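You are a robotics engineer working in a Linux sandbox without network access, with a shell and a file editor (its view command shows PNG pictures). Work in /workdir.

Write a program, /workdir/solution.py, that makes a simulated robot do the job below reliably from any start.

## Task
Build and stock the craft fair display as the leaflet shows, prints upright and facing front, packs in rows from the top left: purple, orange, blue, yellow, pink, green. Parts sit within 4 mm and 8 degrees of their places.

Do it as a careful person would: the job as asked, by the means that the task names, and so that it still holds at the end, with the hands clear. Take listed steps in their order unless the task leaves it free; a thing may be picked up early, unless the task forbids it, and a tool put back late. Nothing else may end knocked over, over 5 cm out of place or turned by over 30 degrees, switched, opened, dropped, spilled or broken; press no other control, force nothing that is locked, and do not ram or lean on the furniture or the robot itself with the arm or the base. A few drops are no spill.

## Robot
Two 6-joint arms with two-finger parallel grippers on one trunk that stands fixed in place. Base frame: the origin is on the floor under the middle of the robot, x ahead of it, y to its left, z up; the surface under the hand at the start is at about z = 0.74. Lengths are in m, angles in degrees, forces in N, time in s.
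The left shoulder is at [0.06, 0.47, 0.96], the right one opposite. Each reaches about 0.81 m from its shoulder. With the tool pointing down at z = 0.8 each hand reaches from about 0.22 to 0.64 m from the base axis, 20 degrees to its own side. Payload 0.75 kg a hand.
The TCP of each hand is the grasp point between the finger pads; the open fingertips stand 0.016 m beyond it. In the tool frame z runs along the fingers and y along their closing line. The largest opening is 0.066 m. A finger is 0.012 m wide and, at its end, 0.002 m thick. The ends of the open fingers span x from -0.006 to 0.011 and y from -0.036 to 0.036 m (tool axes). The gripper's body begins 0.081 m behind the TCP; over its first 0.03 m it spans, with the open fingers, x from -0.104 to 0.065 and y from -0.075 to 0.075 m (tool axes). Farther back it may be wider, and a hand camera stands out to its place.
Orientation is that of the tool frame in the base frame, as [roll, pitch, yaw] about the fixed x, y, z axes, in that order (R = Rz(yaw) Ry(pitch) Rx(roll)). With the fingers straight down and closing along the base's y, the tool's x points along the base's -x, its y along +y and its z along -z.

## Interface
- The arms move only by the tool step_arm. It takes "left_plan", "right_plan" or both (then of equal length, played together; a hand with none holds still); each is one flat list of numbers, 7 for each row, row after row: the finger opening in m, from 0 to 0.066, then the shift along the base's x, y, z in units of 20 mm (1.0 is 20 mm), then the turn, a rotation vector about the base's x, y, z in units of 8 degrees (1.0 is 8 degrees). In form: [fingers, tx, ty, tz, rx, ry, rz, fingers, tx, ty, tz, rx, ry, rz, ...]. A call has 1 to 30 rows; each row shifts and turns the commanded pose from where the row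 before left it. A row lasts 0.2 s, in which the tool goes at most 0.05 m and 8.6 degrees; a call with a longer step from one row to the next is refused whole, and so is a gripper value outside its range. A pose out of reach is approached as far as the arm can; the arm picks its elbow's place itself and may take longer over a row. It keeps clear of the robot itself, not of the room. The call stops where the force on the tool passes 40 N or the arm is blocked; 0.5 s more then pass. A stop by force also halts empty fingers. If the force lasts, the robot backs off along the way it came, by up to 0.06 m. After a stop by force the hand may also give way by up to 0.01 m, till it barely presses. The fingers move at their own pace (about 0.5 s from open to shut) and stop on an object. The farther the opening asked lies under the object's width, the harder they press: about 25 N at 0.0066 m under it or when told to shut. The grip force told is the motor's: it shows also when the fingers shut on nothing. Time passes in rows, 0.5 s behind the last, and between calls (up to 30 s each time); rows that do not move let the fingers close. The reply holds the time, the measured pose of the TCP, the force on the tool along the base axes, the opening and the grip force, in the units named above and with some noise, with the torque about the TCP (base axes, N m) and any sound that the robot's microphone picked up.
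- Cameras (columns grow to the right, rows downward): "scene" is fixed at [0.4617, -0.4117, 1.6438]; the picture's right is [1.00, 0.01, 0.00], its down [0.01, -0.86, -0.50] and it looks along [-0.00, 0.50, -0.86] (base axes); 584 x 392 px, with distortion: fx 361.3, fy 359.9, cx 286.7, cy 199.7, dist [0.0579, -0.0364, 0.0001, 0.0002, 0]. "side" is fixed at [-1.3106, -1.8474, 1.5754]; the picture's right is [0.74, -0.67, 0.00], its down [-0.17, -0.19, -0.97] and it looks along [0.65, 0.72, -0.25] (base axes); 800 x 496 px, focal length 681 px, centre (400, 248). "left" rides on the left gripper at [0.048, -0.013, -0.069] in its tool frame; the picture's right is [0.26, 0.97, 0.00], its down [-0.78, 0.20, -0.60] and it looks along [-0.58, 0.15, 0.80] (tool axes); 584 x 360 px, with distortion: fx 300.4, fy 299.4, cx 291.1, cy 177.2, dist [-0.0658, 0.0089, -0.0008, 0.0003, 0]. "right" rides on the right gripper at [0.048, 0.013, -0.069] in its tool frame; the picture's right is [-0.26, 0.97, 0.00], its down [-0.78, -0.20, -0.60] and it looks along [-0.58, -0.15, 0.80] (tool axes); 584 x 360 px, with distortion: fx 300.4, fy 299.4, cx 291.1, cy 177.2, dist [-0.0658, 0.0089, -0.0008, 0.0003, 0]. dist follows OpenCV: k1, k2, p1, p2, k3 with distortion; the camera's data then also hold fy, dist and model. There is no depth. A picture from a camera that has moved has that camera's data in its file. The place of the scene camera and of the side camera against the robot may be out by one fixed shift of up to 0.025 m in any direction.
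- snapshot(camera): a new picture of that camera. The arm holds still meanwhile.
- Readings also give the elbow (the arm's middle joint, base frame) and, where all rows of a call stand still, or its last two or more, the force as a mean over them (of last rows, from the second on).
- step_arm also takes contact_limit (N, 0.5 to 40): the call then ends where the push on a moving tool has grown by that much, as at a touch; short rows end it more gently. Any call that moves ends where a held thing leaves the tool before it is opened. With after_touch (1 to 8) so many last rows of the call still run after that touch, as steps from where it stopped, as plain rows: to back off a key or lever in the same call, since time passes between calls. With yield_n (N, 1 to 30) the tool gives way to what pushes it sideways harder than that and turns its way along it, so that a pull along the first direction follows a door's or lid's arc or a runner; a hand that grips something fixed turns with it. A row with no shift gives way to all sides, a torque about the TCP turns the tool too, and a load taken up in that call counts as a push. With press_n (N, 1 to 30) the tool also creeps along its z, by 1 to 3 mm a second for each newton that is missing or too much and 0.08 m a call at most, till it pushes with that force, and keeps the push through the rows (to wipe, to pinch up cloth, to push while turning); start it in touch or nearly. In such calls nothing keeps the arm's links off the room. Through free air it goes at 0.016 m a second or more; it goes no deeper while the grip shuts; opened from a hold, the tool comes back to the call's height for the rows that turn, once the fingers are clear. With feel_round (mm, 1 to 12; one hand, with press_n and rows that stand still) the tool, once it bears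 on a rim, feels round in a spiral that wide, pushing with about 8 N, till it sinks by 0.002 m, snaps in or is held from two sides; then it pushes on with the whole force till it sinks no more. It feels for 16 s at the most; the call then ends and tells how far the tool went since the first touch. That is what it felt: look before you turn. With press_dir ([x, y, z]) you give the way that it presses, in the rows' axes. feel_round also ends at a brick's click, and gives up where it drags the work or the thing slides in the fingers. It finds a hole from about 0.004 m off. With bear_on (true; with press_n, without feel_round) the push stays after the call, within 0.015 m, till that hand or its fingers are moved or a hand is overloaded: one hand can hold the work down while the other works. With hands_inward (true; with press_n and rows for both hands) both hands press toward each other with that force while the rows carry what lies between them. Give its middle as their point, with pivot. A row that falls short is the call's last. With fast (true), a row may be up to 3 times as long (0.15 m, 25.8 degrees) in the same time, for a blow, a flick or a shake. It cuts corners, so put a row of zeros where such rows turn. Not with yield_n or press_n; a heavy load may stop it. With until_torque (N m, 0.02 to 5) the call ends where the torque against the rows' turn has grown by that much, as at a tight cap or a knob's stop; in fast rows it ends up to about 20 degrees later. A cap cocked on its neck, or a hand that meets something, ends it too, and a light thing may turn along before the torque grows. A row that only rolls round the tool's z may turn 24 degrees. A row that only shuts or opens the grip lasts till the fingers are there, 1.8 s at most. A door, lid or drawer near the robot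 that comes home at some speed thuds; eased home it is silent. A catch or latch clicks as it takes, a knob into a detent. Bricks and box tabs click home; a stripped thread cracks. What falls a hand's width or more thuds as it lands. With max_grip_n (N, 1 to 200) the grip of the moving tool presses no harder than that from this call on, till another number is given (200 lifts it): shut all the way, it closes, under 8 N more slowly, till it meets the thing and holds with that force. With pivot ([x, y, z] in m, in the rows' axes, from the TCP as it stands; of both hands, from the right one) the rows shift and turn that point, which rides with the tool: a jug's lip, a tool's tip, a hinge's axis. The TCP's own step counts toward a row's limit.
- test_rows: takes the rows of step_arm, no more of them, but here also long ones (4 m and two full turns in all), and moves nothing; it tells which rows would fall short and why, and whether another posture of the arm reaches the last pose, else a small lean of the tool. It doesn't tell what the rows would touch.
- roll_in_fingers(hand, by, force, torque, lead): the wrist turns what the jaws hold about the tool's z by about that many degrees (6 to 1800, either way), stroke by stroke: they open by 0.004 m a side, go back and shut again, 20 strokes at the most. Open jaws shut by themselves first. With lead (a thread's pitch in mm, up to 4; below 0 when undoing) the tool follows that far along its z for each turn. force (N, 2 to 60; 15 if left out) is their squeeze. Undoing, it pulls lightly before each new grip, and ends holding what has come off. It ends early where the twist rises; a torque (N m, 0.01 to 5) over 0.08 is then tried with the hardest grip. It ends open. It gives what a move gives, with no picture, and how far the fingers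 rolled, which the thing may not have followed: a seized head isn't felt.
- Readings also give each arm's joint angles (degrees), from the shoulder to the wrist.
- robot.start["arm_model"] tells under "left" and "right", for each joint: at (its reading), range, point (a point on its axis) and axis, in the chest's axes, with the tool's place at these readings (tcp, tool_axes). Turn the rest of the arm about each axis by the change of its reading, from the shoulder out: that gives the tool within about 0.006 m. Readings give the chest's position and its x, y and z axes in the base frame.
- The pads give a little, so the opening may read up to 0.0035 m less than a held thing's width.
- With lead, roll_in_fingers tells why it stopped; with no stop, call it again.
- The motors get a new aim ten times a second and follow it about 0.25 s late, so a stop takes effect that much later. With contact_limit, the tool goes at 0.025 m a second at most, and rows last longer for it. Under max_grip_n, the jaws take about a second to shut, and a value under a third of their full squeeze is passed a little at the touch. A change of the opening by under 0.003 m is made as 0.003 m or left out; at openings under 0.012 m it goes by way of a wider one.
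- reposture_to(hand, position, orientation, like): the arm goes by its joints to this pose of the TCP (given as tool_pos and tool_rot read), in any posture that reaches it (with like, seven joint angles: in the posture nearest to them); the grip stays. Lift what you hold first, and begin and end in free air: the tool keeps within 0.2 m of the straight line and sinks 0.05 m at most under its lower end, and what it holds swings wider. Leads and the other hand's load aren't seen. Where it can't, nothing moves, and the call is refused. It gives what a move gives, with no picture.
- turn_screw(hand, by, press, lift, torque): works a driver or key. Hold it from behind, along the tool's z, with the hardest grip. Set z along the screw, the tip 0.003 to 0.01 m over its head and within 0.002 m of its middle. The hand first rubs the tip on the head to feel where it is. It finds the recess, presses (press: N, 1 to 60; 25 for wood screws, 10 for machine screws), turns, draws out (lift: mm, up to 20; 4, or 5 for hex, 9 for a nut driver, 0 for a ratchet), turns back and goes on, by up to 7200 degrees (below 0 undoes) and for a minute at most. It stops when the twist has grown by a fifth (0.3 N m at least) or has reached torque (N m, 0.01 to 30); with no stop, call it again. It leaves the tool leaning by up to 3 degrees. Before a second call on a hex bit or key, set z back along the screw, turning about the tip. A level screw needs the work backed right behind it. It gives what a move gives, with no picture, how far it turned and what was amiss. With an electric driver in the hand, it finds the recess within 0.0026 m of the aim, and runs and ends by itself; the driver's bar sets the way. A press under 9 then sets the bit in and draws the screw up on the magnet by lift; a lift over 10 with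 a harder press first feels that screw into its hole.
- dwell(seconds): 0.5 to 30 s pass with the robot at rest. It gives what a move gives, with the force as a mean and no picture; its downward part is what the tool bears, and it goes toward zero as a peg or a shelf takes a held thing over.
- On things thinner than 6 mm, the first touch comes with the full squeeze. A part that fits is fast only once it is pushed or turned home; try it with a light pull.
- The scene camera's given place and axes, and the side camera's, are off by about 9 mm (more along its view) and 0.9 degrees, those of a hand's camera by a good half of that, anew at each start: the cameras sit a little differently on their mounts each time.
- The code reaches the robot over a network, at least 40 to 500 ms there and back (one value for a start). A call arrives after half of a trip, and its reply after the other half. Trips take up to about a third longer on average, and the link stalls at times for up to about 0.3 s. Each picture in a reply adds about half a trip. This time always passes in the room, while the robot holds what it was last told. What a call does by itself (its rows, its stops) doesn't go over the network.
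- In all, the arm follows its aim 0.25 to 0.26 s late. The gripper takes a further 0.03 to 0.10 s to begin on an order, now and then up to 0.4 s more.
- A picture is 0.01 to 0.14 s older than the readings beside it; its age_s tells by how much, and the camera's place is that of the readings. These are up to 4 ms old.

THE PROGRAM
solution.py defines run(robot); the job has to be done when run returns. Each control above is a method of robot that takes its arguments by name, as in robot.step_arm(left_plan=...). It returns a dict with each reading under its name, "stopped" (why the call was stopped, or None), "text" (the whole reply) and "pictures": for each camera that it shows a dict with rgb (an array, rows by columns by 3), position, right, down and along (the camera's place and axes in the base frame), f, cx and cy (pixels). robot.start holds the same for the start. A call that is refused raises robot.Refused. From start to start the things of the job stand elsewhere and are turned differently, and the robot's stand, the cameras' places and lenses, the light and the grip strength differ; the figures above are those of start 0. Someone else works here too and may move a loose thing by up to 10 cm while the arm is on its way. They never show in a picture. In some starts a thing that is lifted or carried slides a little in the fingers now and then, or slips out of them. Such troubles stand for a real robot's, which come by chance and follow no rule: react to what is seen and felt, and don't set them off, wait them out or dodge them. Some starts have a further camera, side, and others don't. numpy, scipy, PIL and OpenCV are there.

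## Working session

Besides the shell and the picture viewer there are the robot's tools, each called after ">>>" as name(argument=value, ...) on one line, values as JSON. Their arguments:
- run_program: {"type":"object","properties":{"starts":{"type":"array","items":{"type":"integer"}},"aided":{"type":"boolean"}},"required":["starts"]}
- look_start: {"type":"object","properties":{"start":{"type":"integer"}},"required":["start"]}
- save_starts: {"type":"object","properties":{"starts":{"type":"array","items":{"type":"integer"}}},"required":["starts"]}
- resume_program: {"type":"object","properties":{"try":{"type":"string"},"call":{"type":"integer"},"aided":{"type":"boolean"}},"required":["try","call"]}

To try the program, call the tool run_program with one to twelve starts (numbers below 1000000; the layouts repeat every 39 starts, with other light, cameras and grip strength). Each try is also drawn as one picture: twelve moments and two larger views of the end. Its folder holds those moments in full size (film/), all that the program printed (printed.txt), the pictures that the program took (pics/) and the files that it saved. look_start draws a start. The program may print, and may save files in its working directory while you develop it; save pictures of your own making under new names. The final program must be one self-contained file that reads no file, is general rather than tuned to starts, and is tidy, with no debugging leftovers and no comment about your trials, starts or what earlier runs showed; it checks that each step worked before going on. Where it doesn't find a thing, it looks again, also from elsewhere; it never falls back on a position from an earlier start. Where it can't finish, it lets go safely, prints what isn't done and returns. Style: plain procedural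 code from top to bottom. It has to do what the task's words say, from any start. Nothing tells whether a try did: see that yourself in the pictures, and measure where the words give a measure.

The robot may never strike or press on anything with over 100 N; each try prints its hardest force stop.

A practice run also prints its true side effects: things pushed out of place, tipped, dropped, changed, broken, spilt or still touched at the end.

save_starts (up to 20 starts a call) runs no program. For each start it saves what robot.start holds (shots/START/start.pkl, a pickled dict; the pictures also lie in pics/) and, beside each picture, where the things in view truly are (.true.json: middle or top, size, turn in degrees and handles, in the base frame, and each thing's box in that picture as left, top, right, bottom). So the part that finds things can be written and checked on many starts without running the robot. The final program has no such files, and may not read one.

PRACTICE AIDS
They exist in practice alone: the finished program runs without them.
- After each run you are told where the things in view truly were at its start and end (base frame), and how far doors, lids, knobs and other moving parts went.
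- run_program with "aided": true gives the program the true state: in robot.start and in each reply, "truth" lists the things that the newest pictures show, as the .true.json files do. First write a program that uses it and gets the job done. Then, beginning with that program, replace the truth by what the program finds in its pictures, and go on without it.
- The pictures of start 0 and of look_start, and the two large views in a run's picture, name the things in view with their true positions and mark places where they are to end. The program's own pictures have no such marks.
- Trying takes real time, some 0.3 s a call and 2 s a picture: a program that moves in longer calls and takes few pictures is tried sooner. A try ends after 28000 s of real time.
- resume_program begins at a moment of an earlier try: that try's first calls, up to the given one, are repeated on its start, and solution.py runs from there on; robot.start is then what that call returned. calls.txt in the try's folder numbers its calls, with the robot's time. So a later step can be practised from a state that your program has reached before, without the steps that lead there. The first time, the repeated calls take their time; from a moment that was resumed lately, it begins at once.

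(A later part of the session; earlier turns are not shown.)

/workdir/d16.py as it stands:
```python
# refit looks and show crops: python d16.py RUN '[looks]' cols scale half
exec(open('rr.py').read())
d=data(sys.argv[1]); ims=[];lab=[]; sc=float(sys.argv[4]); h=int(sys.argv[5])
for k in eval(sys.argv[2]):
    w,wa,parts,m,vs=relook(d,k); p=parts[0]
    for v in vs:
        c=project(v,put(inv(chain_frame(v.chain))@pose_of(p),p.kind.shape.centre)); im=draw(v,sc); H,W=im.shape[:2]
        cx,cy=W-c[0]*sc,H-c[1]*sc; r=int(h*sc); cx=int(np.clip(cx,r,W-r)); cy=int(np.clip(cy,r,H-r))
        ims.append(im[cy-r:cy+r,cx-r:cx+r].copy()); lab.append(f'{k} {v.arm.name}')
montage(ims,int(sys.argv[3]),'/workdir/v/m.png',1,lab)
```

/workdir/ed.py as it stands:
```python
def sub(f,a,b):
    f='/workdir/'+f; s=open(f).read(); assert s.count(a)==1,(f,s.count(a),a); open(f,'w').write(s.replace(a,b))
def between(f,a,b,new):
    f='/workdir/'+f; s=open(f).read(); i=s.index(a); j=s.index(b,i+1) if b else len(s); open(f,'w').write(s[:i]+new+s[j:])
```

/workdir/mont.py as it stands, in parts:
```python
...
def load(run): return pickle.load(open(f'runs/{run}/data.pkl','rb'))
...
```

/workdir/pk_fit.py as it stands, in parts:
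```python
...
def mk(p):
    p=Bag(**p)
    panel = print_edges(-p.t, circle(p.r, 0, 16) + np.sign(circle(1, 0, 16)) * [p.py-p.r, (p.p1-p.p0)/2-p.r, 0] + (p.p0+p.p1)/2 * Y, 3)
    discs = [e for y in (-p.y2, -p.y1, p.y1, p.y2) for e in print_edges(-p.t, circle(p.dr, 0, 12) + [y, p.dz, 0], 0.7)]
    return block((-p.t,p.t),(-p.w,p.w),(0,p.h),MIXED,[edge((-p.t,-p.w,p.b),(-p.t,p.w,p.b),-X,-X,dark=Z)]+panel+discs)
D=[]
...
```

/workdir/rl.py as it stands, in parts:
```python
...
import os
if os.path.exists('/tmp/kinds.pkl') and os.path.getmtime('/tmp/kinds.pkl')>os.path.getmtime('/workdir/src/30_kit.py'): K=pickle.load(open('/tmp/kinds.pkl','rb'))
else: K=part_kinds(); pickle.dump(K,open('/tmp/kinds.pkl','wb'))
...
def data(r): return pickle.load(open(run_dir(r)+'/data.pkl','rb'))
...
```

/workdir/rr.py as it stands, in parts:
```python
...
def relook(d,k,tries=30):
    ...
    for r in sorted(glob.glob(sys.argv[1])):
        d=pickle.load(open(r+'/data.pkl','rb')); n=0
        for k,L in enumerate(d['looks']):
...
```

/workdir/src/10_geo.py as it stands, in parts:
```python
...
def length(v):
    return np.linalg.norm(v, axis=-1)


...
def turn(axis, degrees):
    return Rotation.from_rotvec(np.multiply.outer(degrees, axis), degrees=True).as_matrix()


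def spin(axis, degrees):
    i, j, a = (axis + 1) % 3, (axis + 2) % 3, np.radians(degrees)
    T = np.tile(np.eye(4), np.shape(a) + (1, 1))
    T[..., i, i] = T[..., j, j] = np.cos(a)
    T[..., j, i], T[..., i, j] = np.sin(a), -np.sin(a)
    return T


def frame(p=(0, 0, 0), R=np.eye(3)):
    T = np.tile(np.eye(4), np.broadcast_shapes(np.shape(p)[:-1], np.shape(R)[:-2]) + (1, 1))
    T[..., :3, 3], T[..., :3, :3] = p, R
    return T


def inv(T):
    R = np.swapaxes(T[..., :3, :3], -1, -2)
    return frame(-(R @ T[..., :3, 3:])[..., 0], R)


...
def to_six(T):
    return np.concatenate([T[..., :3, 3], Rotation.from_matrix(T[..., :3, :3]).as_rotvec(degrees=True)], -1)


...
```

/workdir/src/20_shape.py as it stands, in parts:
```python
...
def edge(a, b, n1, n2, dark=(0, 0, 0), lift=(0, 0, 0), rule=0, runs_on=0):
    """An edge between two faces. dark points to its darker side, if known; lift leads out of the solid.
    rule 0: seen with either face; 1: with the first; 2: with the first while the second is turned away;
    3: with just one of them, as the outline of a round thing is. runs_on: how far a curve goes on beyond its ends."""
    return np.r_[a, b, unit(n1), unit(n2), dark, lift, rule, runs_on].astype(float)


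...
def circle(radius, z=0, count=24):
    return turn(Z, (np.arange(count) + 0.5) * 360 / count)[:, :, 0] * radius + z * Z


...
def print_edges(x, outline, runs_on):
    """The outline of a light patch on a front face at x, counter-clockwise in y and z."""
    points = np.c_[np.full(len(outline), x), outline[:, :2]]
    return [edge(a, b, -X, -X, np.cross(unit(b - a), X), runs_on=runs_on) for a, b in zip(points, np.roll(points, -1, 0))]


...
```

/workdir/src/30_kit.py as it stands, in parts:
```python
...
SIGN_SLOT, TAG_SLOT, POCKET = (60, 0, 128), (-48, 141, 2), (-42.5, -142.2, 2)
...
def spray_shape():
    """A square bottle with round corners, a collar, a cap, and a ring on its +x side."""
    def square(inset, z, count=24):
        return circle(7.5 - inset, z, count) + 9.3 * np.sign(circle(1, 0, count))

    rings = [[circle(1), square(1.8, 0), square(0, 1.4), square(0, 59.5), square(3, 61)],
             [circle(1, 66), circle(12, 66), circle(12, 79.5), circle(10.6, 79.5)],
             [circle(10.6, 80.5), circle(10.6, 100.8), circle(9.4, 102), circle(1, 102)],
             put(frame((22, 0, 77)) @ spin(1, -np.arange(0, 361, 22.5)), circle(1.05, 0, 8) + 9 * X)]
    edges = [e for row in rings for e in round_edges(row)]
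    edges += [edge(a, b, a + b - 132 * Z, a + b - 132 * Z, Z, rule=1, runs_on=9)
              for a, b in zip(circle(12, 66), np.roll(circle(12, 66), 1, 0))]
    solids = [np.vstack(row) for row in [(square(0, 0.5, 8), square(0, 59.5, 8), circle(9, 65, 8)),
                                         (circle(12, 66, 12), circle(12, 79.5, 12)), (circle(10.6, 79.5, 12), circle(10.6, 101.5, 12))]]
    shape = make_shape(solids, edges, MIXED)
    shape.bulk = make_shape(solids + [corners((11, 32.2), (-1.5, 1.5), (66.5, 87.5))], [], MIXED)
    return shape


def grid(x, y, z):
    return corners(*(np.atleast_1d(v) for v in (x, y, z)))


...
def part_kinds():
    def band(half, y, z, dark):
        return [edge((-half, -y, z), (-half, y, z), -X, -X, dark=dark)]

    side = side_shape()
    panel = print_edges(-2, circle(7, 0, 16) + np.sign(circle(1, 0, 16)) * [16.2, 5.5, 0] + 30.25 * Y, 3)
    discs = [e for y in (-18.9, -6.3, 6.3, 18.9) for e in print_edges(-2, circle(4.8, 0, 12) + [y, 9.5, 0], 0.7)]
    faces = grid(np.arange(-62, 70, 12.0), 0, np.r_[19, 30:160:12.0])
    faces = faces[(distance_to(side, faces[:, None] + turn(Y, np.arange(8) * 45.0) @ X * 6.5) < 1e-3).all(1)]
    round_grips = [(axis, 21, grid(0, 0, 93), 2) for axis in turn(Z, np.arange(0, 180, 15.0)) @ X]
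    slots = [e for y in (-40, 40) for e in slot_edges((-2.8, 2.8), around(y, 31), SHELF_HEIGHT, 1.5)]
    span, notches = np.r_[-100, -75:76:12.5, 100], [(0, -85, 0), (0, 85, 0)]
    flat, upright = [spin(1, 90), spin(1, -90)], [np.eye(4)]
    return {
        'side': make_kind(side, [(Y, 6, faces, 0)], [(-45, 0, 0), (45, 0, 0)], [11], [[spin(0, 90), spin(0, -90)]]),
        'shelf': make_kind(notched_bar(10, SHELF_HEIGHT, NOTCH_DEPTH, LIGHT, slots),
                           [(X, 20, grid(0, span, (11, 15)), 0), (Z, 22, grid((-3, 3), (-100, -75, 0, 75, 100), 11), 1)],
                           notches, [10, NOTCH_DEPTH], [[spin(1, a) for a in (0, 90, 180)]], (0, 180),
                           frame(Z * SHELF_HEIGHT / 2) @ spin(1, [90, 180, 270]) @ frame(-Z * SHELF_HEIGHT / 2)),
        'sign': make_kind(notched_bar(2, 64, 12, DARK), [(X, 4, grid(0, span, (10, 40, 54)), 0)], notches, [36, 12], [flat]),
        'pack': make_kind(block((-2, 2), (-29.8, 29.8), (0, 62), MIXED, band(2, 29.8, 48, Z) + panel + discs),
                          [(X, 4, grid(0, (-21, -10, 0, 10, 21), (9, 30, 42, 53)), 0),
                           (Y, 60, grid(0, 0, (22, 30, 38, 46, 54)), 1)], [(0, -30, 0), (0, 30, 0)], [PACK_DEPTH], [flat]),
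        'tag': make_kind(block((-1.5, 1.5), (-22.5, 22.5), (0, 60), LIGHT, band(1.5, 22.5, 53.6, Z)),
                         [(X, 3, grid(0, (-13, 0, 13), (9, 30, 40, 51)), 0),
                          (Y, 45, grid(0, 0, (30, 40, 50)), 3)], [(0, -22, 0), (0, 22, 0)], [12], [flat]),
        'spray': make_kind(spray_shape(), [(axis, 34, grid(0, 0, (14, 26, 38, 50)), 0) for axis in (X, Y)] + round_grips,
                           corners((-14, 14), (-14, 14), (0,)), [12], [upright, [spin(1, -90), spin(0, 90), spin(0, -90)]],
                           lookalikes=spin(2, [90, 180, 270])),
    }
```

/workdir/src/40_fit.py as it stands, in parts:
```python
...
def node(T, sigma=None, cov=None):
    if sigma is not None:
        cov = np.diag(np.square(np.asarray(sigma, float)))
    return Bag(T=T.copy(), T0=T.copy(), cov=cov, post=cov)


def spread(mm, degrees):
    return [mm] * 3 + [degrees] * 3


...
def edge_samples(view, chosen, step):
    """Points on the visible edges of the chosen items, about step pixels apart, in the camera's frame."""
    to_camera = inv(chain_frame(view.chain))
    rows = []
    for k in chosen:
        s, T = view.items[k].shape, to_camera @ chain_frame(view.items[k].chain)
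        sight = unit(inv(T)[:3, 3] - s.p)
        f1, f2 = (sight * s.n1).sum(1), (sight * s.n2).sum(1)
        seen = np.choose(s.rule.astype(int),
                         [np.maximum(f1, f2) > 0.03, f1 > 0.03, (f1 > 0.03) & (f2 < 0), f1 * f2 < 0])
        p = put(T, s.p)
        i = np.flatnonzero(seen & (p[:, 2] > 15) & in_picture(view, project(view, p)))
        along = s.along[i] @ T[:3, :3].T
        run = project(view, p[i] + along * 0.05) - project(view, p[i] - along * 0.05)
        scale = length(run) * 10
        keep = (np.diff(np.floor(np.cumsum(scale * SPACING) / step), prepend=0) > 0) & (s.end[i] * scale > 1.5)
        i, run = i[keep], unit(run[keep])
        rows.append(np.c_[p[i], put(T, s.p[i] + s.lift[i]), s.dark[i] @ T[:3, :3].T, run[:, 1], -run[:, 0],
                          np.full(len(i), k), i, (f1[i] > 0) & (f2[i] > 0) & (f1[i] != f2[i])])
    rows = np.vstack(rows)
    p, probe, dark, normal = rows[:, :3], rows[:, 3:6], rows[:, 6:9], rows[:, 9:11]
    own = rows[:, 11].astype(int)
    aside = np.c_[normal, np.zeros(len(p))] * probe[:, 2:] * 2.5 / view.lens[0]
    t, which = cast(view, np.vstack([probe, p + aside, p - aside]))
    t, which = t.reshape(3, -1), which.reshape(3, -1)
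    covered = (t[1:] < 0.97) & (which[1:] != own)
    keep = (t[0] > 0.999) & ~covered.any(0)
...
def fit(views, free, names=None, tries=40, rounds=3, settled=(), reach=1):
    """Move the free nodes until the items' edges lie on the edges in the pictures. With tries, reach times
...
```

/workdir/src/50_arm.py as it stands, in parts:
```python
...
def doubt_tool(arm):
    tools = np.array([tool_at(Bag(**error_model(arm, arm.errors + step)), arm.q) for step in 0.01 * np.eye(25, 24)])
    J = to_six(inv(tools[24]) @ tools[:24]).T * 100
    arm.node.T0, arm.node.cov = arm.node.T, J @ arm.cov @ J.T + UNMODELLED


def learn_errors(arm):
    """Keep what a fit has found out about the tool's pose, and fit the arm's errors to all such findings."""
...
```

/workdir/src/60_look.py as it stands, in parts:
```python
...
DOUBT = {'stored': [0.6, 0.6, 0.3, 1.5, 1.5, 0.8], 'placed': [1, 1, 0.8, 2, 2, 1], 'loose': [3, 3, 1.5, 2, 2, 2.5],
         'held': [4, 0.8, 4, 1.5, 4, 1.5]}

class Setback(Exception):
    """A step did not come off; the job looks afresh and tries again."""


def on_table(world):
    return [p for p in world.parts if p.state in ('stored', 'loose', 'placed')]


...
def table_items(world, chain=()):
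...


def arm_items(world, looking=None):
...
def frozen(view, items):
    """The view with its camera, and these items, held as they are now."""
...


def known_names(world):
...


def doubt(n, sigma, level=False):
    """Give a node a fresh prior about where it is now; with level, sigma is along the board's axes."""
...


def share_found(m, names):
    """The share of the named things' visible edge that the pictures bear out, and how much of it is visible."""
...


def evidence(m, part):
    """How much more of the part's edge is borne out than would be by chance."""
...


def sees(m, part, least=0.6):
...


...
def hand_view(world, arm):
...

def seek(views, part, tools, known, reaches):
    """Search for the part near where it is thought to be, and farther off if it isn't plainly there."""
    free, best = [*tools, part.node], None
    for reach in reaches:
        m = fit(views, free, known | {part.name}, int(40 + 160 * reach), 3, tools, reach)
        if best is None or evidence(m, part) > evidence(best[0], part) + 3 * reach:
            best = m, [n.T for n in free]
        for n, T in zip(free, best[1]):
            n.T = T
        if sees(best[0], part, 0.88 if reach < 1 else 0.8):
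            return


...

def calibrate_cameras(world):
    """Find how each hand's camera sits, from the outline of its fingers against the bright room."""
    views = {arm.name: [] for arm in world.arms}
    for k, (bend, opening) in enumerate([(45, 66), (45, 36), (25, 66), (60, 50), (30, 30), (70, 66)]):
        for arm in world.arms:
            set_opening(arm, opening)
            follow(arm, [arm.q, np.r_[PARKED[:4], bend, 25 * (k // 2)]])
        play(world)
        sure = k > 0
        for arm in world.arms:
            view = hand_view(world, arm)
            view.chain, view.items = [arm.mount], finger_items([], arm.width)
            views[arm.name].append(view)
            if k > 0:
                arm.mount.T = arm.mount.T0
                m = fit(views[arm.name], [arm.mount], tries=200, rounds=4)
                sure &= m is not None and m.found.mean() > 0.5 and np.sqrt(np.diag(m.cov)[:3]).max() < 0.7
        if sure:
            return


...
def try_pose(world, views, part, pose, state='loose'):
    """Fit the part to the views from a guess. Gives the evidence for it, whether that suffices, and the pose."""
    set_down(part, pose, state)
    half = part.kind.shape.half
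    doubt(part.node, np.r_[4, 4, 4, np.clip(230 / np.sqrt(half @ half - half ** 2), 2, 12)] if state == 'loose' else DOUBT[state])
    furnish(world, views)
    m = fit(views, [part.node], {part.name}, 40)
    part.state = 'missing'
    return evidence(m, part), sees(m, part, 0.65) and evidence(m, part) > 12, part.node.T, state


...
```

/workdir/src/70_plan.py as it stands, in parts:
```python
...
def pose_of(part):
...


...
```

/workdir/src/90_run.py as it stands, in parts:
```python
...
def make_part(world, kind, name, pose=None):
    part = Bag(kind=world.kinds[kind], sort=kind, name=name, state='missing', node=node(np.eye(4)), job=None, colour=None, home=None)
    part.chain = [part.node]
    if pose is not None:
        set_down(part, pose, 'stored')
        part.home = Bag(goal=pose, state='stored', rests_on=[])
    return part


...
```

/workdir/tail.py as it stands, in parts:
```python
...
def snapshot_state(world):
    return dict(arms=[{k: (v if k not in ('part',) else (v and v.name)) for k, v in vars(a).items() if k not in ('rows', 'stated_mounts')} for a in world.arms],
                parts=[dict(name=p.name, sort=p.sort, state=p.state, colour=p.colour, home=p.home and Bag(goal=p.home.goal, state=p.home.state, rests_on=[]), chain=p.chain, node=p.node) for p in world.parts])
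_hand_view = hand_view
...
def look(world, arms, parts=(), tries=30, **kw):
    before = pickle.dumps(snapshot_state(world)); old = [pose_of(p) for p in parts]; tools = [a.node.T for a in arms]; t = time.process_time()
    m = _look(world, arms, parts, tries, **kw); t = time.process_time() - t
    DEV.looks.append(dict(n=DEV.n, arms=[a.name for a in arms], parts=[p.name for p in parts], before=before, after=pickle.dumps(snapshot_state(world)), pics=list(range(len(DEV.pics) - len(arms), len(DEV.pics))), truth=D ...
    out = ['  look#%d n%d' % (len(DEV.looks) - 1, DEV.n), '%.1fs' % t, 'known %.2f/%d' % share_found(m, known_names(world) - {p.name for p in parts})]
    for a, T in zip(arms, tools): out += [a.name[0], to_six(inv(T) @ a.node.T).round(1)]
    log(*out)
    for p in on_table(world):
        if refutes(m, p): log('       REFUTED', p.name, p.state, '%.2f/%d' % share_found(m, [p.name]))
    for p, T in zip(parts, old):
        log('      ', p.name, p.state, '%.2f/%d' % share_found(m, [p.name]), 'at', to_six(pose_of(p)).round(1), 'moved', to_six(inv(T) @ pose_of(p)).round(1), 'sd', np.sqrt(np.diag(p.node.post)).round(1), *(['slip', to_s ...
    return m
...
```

```bash
cd /workdir; export OMP_NUM_THREADS=1; python - <<'E'
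import json
j=json.load(open('shots/0/pics/000_scene.true.json')); L=j if isinstance(j,list) else j.get('things',j)
for t in L: print(t['name'],t['size'],t['centre'],t['foot_top_z'])
E
sed -i "s/^P0=.*/P0=dict(bt=61,bw=29,b=47.7,py=23.1,p0=17.45,p1=42.75,r=7.7,dz=9.5,y1=6.3,y2=19.1,dr=4.8,t=2,w=30,h=62)/; s/\[edge((-p.t,-p.w,p.b),(-p.t,p.w,p.b),-X,-X,dark=Z)\]/print_edges(-p.t,np.array([(-p.bw,p.b),(-p.bw,p.bt),(p.bw,p.bt),(p.bw,p.b)]),0)/" pk_fit.py; timeout 560 python pk_fit.py
```

```text
stepped side [0.006, 0.141, 0.161] [0.511, -0.099, 0.831] [0.751, 0.912]
stepped side [0.006, 0.141, 0.161] [0.511, -0.147, 0.831] [0.751, 0.912]
slotted shelf [0.22, 0.02, 0.022] [0.332, 0.396, 0.759] [0.748, 0.77]
slotted shelf [0.22, 0.02, 0.022] [0.435, 0.418, 0.759] [0.748, 0.77]
slotted shelf [0.22, 0.02, 0.022] [0.607, 0.356, 0.759] [0.748, 0.77]
navy sign [0.22, 0.004, 0.064] [0.58, 0.416, 0.782] [0.75, 0.814]
pink sticker pack [0.06, 0.004, 0.062] [0.57, -0.209, 0.781] [0.75, 0.812]
green sticker pack [0.06, 0.004, 0.062] [0.38, -0.287, 0.781] [0.75, 0.812]
blue sticker pack [0.06, 0.004, 0.062] [0.57, -0.287, 0.781] [0.75, 0.812]
yellow sticker pack [0.06, 0.004, 0.062] [0.475, -0.209, 0.781] [0.75, 0.812]
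purple sticker pack [0.06, 0.004, 0.062] [0.38, -0.209, 0.781] [0.75, 0.812]
orange sticker pack [0.06, 0.004, 0.062] [0.475, -0.287, 0.781] [0.75, 0.812]
price tag [0.045, 0.003, 0.06] [0.365, 0.236, 0.78] [0.75, 0.81]
purple tester spray [0.049, 0.034, 0.102] [0.307, 0.189, 0.799] [0.748, 0.85]
display base [0.34, 0.152, 0.014] [0.495, 0.106, 0.755] [0.748, 0.762]
display board [0.87, 0.32, 0.024] [0.465, 0.106, 0.752] [0.74, 0.764]
31
(np.float64(18565.978206995424), 11220, np.float64(0.8861915015141862))
0.3 2055 {'bt': 61, 'bw': 29, 'b': 47.7, 'py': 23.1, 'p0': 17.45, 'p1': 43.05, 'r': 7.7, 'dz': 9.5, 'y1': 6.3, 'y2': 19.1, 'dr': 4.8, 't': 1.7, 'w': 29.7, 'h': 62} (np.float64(18924.266046451994), 11244, np.float64(0.8921797730837938))
0.2 2597 {'bt': 60.8, 'bw': 29, 'b': 47.7, 'py': 23.1, 'p0': 17.45, 'p1': 42.85, 'r': 7.7, 'dz': 9.5, 'y1': 6.3, 'y2': 19.1, 'dr': 4.8, 't': 1.9, 'w': 29.7, 'h': 60.8} (np.float64(19564.17189782407), 11311, np.float64(0.89455798351114))
0.1 2618 {'bt': 60.8, 'bw': 29, 'b': 47.7, 'py': 23.1, 'p0': 17.45, 'p1': 42.85, 'r': 7.7, 'dz': 9.5, 'y1': 6.4, 'y2': 19.1, 'dr': 4.8, 't': 1.9, 'w': 29.7, 'h': 60.9} (np.float64(19602.621113446963), 11325, np.float64(0.8997732362676939))
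```

```bash
cd /workdir; export OMP_NUM_THREADS=1; cat > e1.py <<'E'
exec(open('ed.py').read())
sub('src/30_kit.py','''    def band(half, y, z, dark):
        return [edge((-half, -y, z), (-half, y, z), -X, -X, dark=dark)]
''','''    def band(x, y, low, high):
        return print_edges(x, np.array([(-y, low), (-y, high), (y, high), (y, low)]), 0)
''')
between('src/30_kit.py','    panel = print_edges','    faces = grid(','''    panel = print_edges(-2, circle(7.7, 0, 16) + np.sign(circle(1, 0, 16)) * [15.4, 5, 0] + 30.15 * Y, 3)
    discs = [e for y in (-19.1, -6.35, 6.35, 19.1) for e in print_edges(-2, circle(4.8, 0, 12) + [y, 9.5, 0], 0.7)]
''')
sub('src/30_kit.py','band(2, 29.8, 48, Z) + panel','band(-2, 29, 47.7, 60.8) + panel')
sub('src/30_kit.py','band(1.5, 22.5, 53.6, Z)','band(-1.5, 21.7, 53.6, 59)')
sub('src/20_shape.py','''"""The outline of a light patch on a front face at x, counter-clockwise in y and z."""''','''"""The outline of a patch on a front face at x: in y and z, counter-clockwise round a light one."""''')
E
python e1.py; python -c "exec(open('rl.py').read())"; (timeout 560 python rr.py 'runs/015_start16' pack held > /tmp/a.txt &  timeout 560 python rr.py 'runs/015_start[02]' pack held >/tmp/b.txt; wait); cat /tmp/a.txt /tmp/b.txt
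```

```text
015_start16 45 pack 1 held 0.85/403 new-old [ 4.  -0.3  0.4 -0.6 -5.4  0.5] slip [ 0.1  0.  -0.6  0.1  0.2  0.2]
015_start16 46 pack 1 held 0.95/388 new-old [ 4.2  6.   0.5 -0.3 -4.8  0.9] slip [ 0.1  0.  -0.3 -0.3  0.6  0.1]
015_start16 47 pack 1 held 0.94/408 new-old [ 5.4 -0.4  0.9 -0.8 -6.   1.2] slip [ 0.1 -0.  -0.4 -0.2  0.4  0.1]
015_start16 48 pack 1 held 0.96/394 new-old [ 3.6  1.7  0.3  0.6 -3.9 -0.5] slip [ 0.1  0.  -0.4 -0.1  0.3  0.1]
015_start16 49 pack 1 held 0.95/406 new-old [ 1.8  0.7  0.5  0.3 -2.7 -0.4] slip [ 0.1  0.  -0.4 -0.3  0.2  0.1]
015_start16 50 pack 1 held 0.86/394 new-old [ 3.5  1.8  0.3  0.7 -3.8 -0.7] slip [ 0.1  0.  -0.4 -0.   0.3  0.1]
015_start16 51 pack 1 held 0.85/408 new-old [ 3.1  1.7  0.8  1.6 -3.5 -2. ] slip [ 0.   0.  -0.5 -0.1 -0.1  0.2]
015_start16 52 pack 1 held 0.85/397 new-old [ 4.6  8.1  0.5  1.6 -4.3 -1.6] slip [ 0.   0.  -0.4 -0.3  0.3  0. ]
015_start16 53 pack 1 held 0.93/408 new-old [ 2.9  1.1  0.1  0.8 -4.4 -1.2] slip [ 0.1  0.  -0.4 -0.   0.6  0.1]
015_start16 54 pack 1 held 0.92/394 new-old [ 3.7  2.2  0.5  1.9 -4.  -2.3] slip [ 0.  -0.  -0.5 -0.2  0.1  0.1]
015_start16 55 pack 1 held 0.94/388 new-old [ 9.3  0.3  2.8 -1.7 -8.9  2.8] slip [ 0.   0.  -0.3 -0.5  0.3  0. ]
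015_start16 56 pack 1 held 0.96/391 new-old [ 1.2  0.9  0.2  0.2 -0.4 -0.6] slip [ 0.   0.  -0.3 -0.2  0.6  0. ]
015_start16 57 pack 1 held 0.96/387 new-old [ 2.5  0.8  0.3  0.8 -3.7 -0.8] slip [ 0.   0.  -0.3 -0.5  0.4  0. ]
015_start16 58 pack 1 held 0.90/396 new-old [ 4.1  2.5  0.6  2.  -4.2 -2.6] slip [-0.   0.  -0.5 -0.1  0.4  0. ]
015_start16 59 pack 1 held 0.88/393 new-old [ 2.7  1.5  0.5  1.6 -3.4 -1.9] slip [-0.  -0.  -0.3 -0.5  0.5 -0. ]
015_start16 60 pack 1 held 0.86/397 new-old [ 5.1  3.2  0.9  2.4 -4.7 -3.1] slip [-0.  -0.  -0.4 -0.2  0.6 -0. ]
015_start16 61 pack 1 held 0.92/381 new-old [ 4.2  1.8  0.7  1.8 -4.8 -2.5] slip [ 3.4  0.  -0.5 -0.4  1.  -0.2]
015_start16 62 pack 1 held 0.87/353 new-old [ 3.2  2.   0.2  1.7 -4.  -2.3] slip [ 3.4  0.  -0.6 -0.6  0.9 -0.3]
015_start16 63 pack 1 held 0.88/366 new-old [ 3.1  1.7  0.5  1.6 -3.9 -2.2] slip [ 3.4  0.  -0.5 -0.8  0.8 -0.3]
015_start16 64 pack 1 held 0.81/359 new-old [-1.6  0.2 -0.6  1.7 -2.2 -2.9] slip [ 3.5  0.  -0.7 -0.1  1.4 -0.3]
015_start16 65 pack 1 held 0.84/364 new-old [ 2.6  1.4  0.5  1.4 -3.5 -1.8] slip [ 3.4 -0.  -0.6 -0.6  0.7 -0.2]
015_start16 66 pack 1 held 0.86/353 new-old [ 3.4  2.4  0.2  2.1 -4.2 -3. ] slip [ 3.4  0.  -0.6 -0.5  1.1 -0.3]
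015_start16 67 pack 1 held 0.81/364 new-old [ 3.2  1.8  0.5  1.8 -4.1 -2.4] slip [ 3.4  0.  -0.5 -0.8  0.7 -0.3]
015_start16 68 pack 1 held 0.85/358 new-old [ 2.5  7.7  0.8  2.5 -3.6 -3.1] slip [ 3.4  0.  -0.5 -1.1  1.  -0.5]
015_start16 69 pack 1 held 0.86/370 new-old [ 1.9  0.1  0.3 -0.  -2.1  0.1] slip [ 3.4  0.1 -0.6 -0.1  1.1 -0.3]
015_start16 70 pack 1 held 0.86/152 new-old [-0.2  0.  -0.8 -0.2  0.2  0.2] slip [-2.1  0.1 -2.5 -0.1  0.4 -0.1]
015_start16 71 pack 1 held 0.80/114 new-old [-0.7 -1.2 -0.2 -1.3  0.7 -0.1] slip [-2.   0.1 -2.8 -0.4  1.3 -0. ]
015_start16 75 pack 1 held 0.82/405 new-old [ 2.1  0.2  0.2 -0.1 -3.5 -0.1] slip [ 0.5  0.  -1.5  0.4  0.5  0. ]
30 [0.8  0.81 0.85 0.87] 22s
015_start0 88 pack 2 held 0.82/214 new-old [-0.1  0.3 -0.2  0.3  0.1 -0.1] slip [-2.9 -0.3  0.5 -0.1  2.   0.1]
015_start0 89 pack 2 held 0.92/156 new-old [-0.3  0.3  0.5  0.6  0.1 -0.1] slip [-2.7 -0.2  0.4 -0.   2.7  0.4]
015_start2 40 pack 1 held 0.86/514 new-old [ 1.   0.2  0.6 -0.1 -1.4 -0.6] slip [-3.1  0.1 -0.9  1.2  0.2 -1.2]
015_start2 41 pack 1 held 0.95/357 new-old [-0.7 -0.1  0.4 -0.2  0.8  0.4] slip [-2.8  0.1 -1.2  1.4  0.5 -0.8]
015_start2 53 pack 3 held 0.70/366 new-old [ 1.3 -0.9  1.6 -1.1 -1.7 -0.3] slip [ 0.3  0.   0.6 -0.1 -1.1 -0. ]
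31 [0.7  0.79 0.87 0.92] 35s
```

```bash
cd /workdir; export OMP_NUM_THREADS=1; python d16.py 015_start16 '[46,52]' 4 1.25 180; cp v/m.png v/ma.png; python d16.py 015_start2 '[53]' 4 1.25 180; python - <<'E'
import cv2,numpy as np
ims=[cv2.imread(f'/workdir/v/m{k}.png') for k in ('a','')]
W=max(i.shape[1] for i in ims)
cv2.imwrite('/workdir/v/m.png',np.vstack([np.pad(i,((0,0),(0,W-i.shape[1]),(0,0))) for i in ims]))
E
```

```text
(no output)
```

View /workdir/v/m.png

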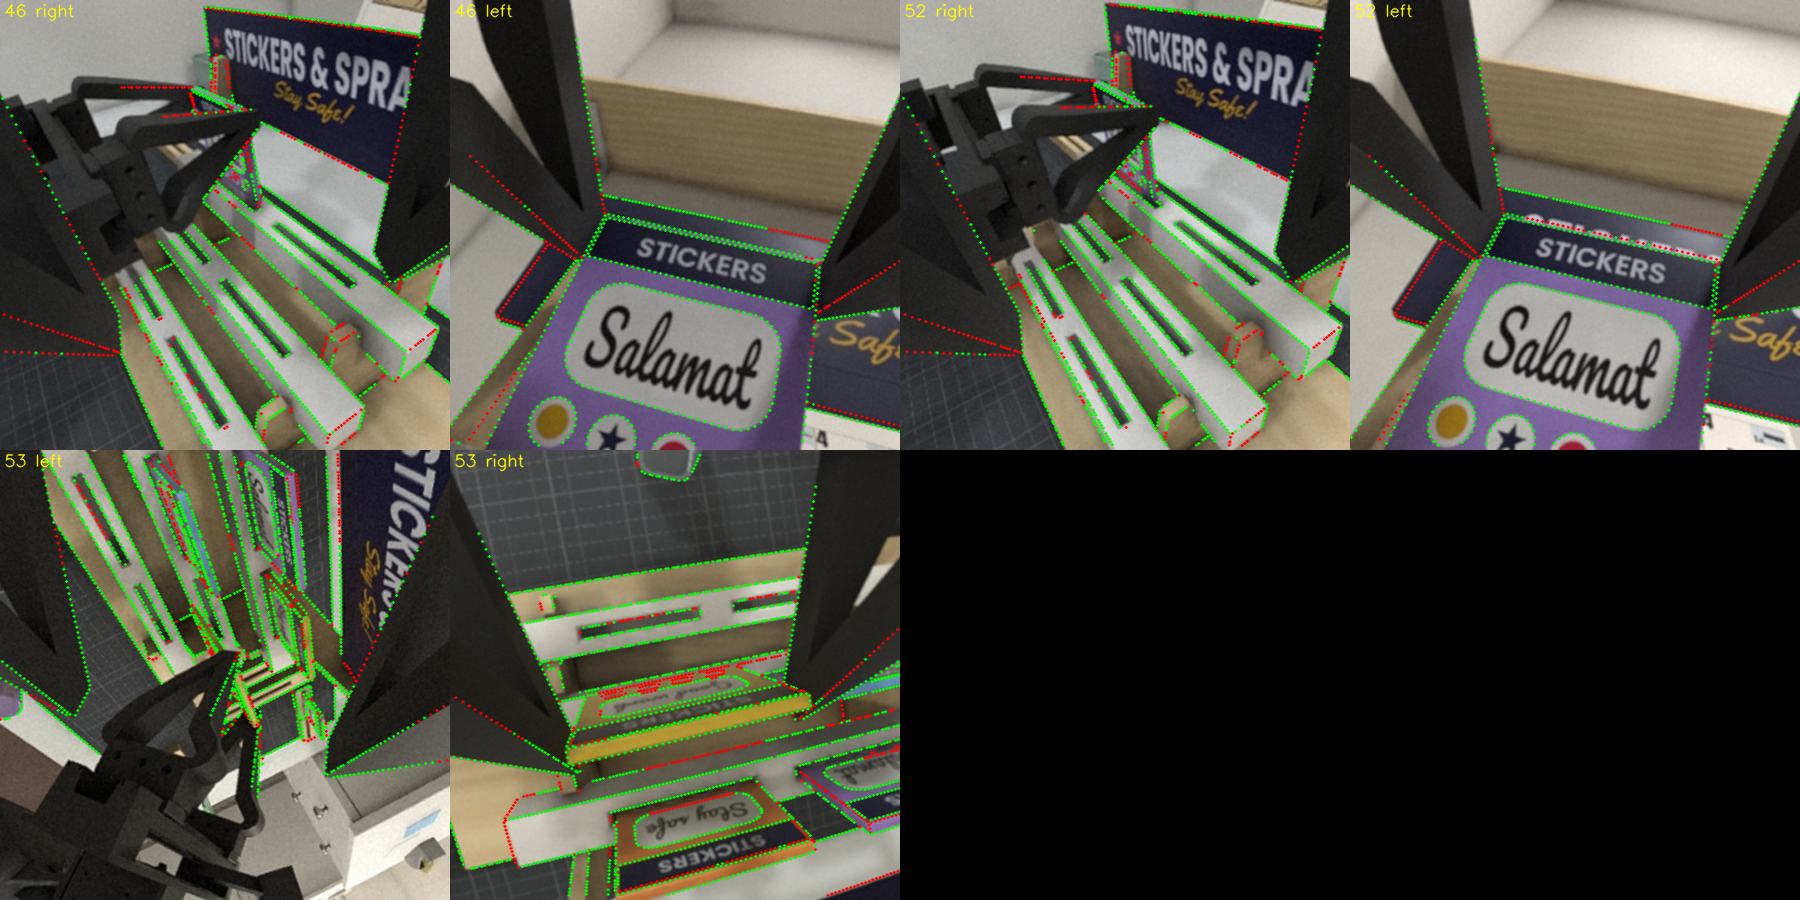

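```bash
cd /workdir; export OMP_NUM_THREADS=1; cp -r src /tmp/src_015; cat > e1.py <<'E'
exec(open('ed.py').read())
sub('src/20_shape.py','''3: with just one of them, as the outline of a round thing is. runs_on: how far a curve goes on beyond its ends."""''','''3: with just one of them, as the outline of a round thing is; 4: a printed line, seen unless the view grazes it.
    runs_on: how far a curve goes on beyond its ends."""''')
sub('src/20_shape.py','X), runs_on=runs_on)','X), rule=4, runs_on=runs_on)')
sub('src/30_kit.py','rule=1, runs_on=9)','rule=4, runs_on=9)')
sub('src/40_fit.py','(f1 > 0.03) & (f2 < 0), f1 * f2 < 0])','(f1 > 0.03) & (f2 < 0), f1 * f2 < 0, f1 > 0.28])')
sub('src/40_fit.py','(f1[i] != f2[i])])','(s.rule[i] < 4)])')
between('src/60_look.py','def seek(','def calibrate_cameras','''def seek(views, part, tools, known, searches):
    """Search for the part near where it is thought to be, and farther off if it isn't plainly there.
    Each search has a reach, and an angle by which the part may have swivelled in the fingers."""
    free, best, first = [*tools, part.node], None, part.node.T
    for reach, swivel in searches:
        if swivel:
            part.node.T = part.node.T0 = spin(1, swivel) @ first
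        m = fit(views, free, known | {part.name}, int(40 + 160 * reach), 3, tools, reach)
        if best is None or evidence(m, part) > evidence(best[0], part) + 3 * reach + 12 * bool(swivel):
            best = m, [(n.T, n.T0) for n in free]
        for n, poses in zip(free, best[1]):
            n.T, n.T0 = poses
        if sees(best[0], part, 0.86 if reach < 1 else 0.75 if reach < 2 and not swivel else 0.65):
            break
    return best[0]


def tell_way(views, part, tools, known):
    """Try the ways round in which the part looks nearly the same, and keep the one that this look
    and the earlier ones bear out best."""
    last, free = part.chain[-1], [*tools, part.node]
    first, trials, worths = [(n.T, n.T0) for n in [last, *free]], [], []
    for way in [np.eye(4), *part.kind.lookalikes]:
        for n, poses in zip([last, *free], first):
            n.T, n.T0 = poses
        last.T, last.T0 = last.T @ way, last.T0 @ way
        worths.append(evidence(fit(views, free, known | {part.name}, 0), part))
        trials.append([(n.T, n.T0) for n in [last, *free]])
    part.ways = 0.7 * part.ways + np.maximum(np.array(worths) - max(worths), -40)
    best = part.ways.argmax()
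    part.ways = np.roll(part.ways - part.ways.max(), -best)
    for n, poses in zip([last, *free], trials[best]):
        n.T, n.T0 = poses


def look(world, arms, parts=(), tries=30, touching=()):
    """Take a picture with each arm, and fit these arms and the parts to it, the first part most thoroughly.
    Gives the measurement, or None if the pictures don't show what is known to be there."""
    views = [hand_view(world, arm) for arm in arms]
    for view, arm in zip(views, arms):
        view.items = table_items(world) + arm_items(world, arm)
    everything = [*parts, *(p for p in on_table(world) if all(p is not q for q in parts))]
    before = [p.node.T for p in everything]
    for p in everything:
        doubt(p.node, DOUBT[p.state], level=p.state != 'held')
    carriers = [arm for arm in world.arms if any(arm is a for a in arms) or any(arm.part is p for p in parts)]
    for arm in carriers:
        doubt_tool(arm)
        if any(arm is a for a in touching):
            arm.node.cov = arm.node.cov + np.diag(np.square(spread(0.8, 0.3)))
    tools, known = [arm.node for arm in carriers], known_names(world) - {p.name for p in parts}
    fit(views, tools, known, tries, 2)
    for p in parts[1:]:
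        seek(views, p, tools, known, [(0.8, 0)])
    for p in parts[:1]:
        swivels = [(1, a * k) for a in (20, 40, 60, 80) for k in (-1, 1) if p.state == 'held']
        m = seek(views, p, tools, known, [(0.25, 0), (1, 0), (0.4, 0), (2.5, 0), *swivels])
        if p.kind.lookalikes and sees(m, p, 0.55):
            tell_way(views, p, tools, known)
    m = fit(views, tools + [p.node for p in everything], known | {p.name for p in everything}, 0)
    share, amount = share_found(m, known)
    sound = m is not None and (share > 0.55 or amount < 40)
    for k, (p, T) in enumerate(zip(everything, before)):
        if k >= len(parts) or not sound or not sees(m, p, 0.55):
            p.node.T = T
    for arm in carriers:
        if not sound:
            arm.node.T = arm.node.T0
        elif all(arm is not a for a in touching):
            learn_errors(arm)
    if sound:
        m.views = [frozen(view, arm_items(world, arm)) for view, arm in zip(views, arms)]
    return m if sound else None


''')
sub('src/90_run.py',"job=None, colour=None, home=None)","job=None, colour=None,\n               home=None, ways=UNTRIED_WAYS)")
sub('src/60_look.py','''

class Setback''','''UNTRIED_WAYS = np.array([0, -6, -6, -6.0])


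class Setback''')
sub('src/60_look.py',"""    part.state = 'missing'
    return evidence""","""    part.state, part.ways = 'missing', UNTRIED_WAYS
    return evidence""")
sub('tail.py',"colour=p.colour, home=","colour=p.colour, ways=p.ways, home=")
sub('tail.py',"*(['slip', to_six(p.node.T).round(1)] if p.state == 'held' else []))","*(['slip', to_six(p.node.T).round(1)] if p.state == 'held' else []), *([p.ways.round()] if p.kind.lookalikes and p is parts[0] else []))")
sub('tail.py',", 'sd', np.sqrt(np.diag(p.node.post)).round(1)","")
E
python e1.py; cat > d17.py <<'E'
exec(open('rr.py').read())
t0=time.process_time()
for r in sorted(glob.glob(sys.argv[1])):
    d=pickle.load(open(r+'/data.pkl','rb')); out=[]
    for k,L in enumerate(d['looks']):
        if not L['parts'] or not L['parts'][0].startswith(sys.argv[2]): continue
        UNTRIED_WAYS=np.zeros(4)
        w,wa,parts,m,vs=relook(d,k); p=parts[0]; old=next(q for q in wa.parts if q.name==p.name); diff=to_six(inv(pose_of(old))@pose_of(p))
        out.append('%d%s %.2f %s%s'%(k,p.state[0],share_found(m,[p.name])[0],str(p.ways[1:].round().astype(int)).replace('  ',' '),' TURN%.0f'%length(diff[3:]) if length(diff[3:])>10 else ' d%.0f'%length(diff[:3]) if length(diff[:3])>2 else ''))
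    print(r[14:],' | '.join(out),flush=True)
print(time.process_time()-t0)
E
python -c "exec(open('rl.py').read())"; (timeout 560 python d17.py 'runs/015_start1*' spray > /tmp/a.txt &  timeout 560 python d17.py 'runs/015_start[02-8]' spray >/tmp/b.txt; wait); cat /tmp/a.txt /tmp/b.txt
```

```text
10 62l 0.84 [-31 -14 -27] d3 | 63h 0.82 [-34 -29 -23] | 64h 0.84 [-33 -34 -30] d2 | 65h 0.81 [-21 -17 -15] d2 | 66h 0.85 [-35 -34 -30] | 67p 0.73 [-30 -21 -40]
13 66l 0.79 [-32 -4 -23] TURN179 | 74l 0.76 [-34 -6 -26] TURN179 | 75h 0.82 [-40 -40 -40] TURN180 | 76h 0.80 [-40 -40 -40] TURN179 | 77h 0.81 [-40 -35 -40] TURN178 | 78h 0.82 [-40 -38 -40] TURN179 | 79l 0.76 [-38 -9 -28] TURN179 | 88l 0.78 [-35 -7 -27] TURN179 | 89h 0.85 [-40 -40 -40] TURN179 | 90h 0.88 [-40 -40 -40] | 91h 0.78 [-40 -28 -35] d2 | 92h 0.84 [-40 -40 -40] | 93p 0.77 [-37 -33 -40]
14 62l 0.77 [-32 -20 -31] | 63h 0.81 [-29 -28 -26] d4 | 64h 0.84 [-25 -20 -24] d3 | 65h 0.84 [-33 -32 -32] d3 | 66h 0.82 [-23 -21 -17] d3 | 67p 0.78 [-37 -20 -40]
16 
33.16224546
0 91l 0.87 [-10 -17 -20] | 92h 0.88 [-23 -19 -15] d4 | 93h 0.83 [-40 -40 -40] | 94h 0.83 [-35 -40 -36] | 95h 0.86 [-40 -40 -39] | 96p 0.85 [-40 -40 -40]
2 65l 0.89 [-25 -26 -32] | 66h 0.83 [-40 -40 -37] | 67h 0.85 [-40 -40 -37] | 68l 0.88 [-40 -40 -36] | 69l 0.88 [-19 -23 -26] | 70h 0.83 [-40 -40 -26] | 71h 0.88 [-40 -40 -37] | 72l 0.86 [-40 -40 -40]
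3 65l 0.84 [-12 -22 -31] | 74l 0.78 [-22 -7 -40] | 75h 0.81 [-40 -40 -40] | 76h 0.88 [-40 -40 -40] | 77p 0.83 [-40 -33 -40]
4 86l 0.83 [-25 -16 -20] d2 | 87h 0.86 [-31 -34 -22] | 88h 0.83 [-32 -28 -24] | 89p 0.77 [-40 -34 -40]
5 
6 78l 0.85 [ -6 -20 -34] | 79h 0.88 [-40 -40 -40] | 80h 0.85 [-40 -34 -13] d3 | 81h 0.81 [-37 -24 -14] d4 | 82p 0.79 [-40 -18 -24]
7 
8 73l 0.80 [-23 -25 -25] TURN179 | 74h 0.88 [-20 -40 -20] d2 | 75h 0.86 [ -9 -40 -6] | 76h 0.92 [-18 -40 -8] | 77p 0.76 [-40 -34 -29]
36.380898379
```

```bash
cd /workdir; export OMP_NUM_THREADS=1; cat > d18.py <<'E'
exec(open('rr.py').read())
for r in sorted(glob.glob(sys.argv[1])):
    d=pickle.load(open(r+'/data.pkl','rb')); out=[]
    ks=[k for k,L in enumerate(d['looks']) if L['parts'] and L['parts'][0]=='spray'][-2:]
    for k in ks:
        w,wa,parts,m,vs=relook(d,k); p=parts[0]; old=next(q for q in wa.parts if q.name==p.name); G=inv(frame(POCKET,turn(Z,-90)))
        out.append('%d%s old %s new %s'%(k,p.state[0],to_six(pose_of(old)@G)[3:].round(1).tolist()+(pose_of(old)[:3,3]-POCKET).round(1).tolist(),to_six(pose_of(p)@G)[3:].round(1).tolist()+(pose_of(p)[:3,3]-POCKET).round(1).tolist()))
    print(r[14:],' | '.join(out),flush=True)
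E
(timeout 560 python d18.py 'runs/015_start1[034]' spray > /tmp/a.txt &  timeout 560 python d18.py 'runs/015_start[03468]' spray >/tmp/b.txt; wait); cat /tmp/a.txt /tmp/b.txt;  python d16.py 015_start14 '[65,66]' 4 1.25 180
```

```text
10 66h old [0.3, -0.6, -2.8, 1.5, 2.7, 2.7] new [-1.1, 0.1, -0.3, 0.7, 1.0, 2.3] | 67p old [1.6, -0.3, -1.5, 1.7, 2.9, 2.0] new [0.3, -0.1, -1.3, 1.4, 1.3, 1.9]
13 92h old [0.6, 1.2, -0.7, -0.7, 1.9, 1.3] new [-0.1, -0.2, 0.9, 1.0, 1.2, 1.8] | 93p old [0.5, 0.5, -0.4, 0.3, 1.2, 2.0] new [0.4, 0.2, 0.4, 0.9, 1.3, 1.7]
14 66h old [-0.0, -0.1, 0.1, 1.2, 2.7, 2.3] new [-2.0, 0.5, 2.2, 0.2, -0.3, 2.7] | 67p old [1.4, -0.2, 0.2, 0.5, 1.4, 2.1] new [0.7, -0.1, 0.6, 0.5, 0.4, 2.1]
0 95h old [1.1, -0.6, 0.7, 0.7, 1.3, 1.5] new [0.4, -0.5, 2.8, 0.6, 0.3, 2.0] | 96p old [0.7, 0.1, 1.2, 0.3, 1.9, 1.8] new [0.1, 0.1, 2.5, 0.2, 0.6, 1.8]
3 76h old [0.6, 0.3, -1.3, 0.1, 1.7, 1.2] new [-0.2, -0.1, 0.9, 0.4, 0.7, 2.0] | 77p old [0.7, 0.5, -0.6, 0.2, 2.0, 1.4] new [0.3, 0.2, 0.4, 0.6, 1.3, 1.7]
4 88h old [0.7, -0.5, -0.5, 0.7, 1.1, 2.5] new [-0.1, -0.0, 0.7, 0.0, 0.3, 1.7] | 89p old [1.2, -0.5, -0.2, 0.8, 1.6, 1.8] new [0.2, -0.3, 0.4, 0.4, 0.4, 1.8]
6 81h old [-1.6, 0.7, 0.4, -1.0, -2.8, 1.5] new [0.7, -0.3, 0.4, 0.5, 0.6, 2.1] | 82p old [-1.3, 0.8, 2.8, -0.3, -1.2, 1.2] new [-0.7, 0.4, 1.1, 0.2, -0.2, 1.7]
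8 76h old [-1.0, 0.2, -0.2, -0.1, -1.2, 1.1] new [0.0, 0.0, -0.5, 0.1, 0.5, 1.8] | 77p old [-1.1, 0.5, 0.2, -0.8, -1.2, 1.2] new [-0.3, 0.2, -0.3, -0.4, -0.1, 1.5]
```

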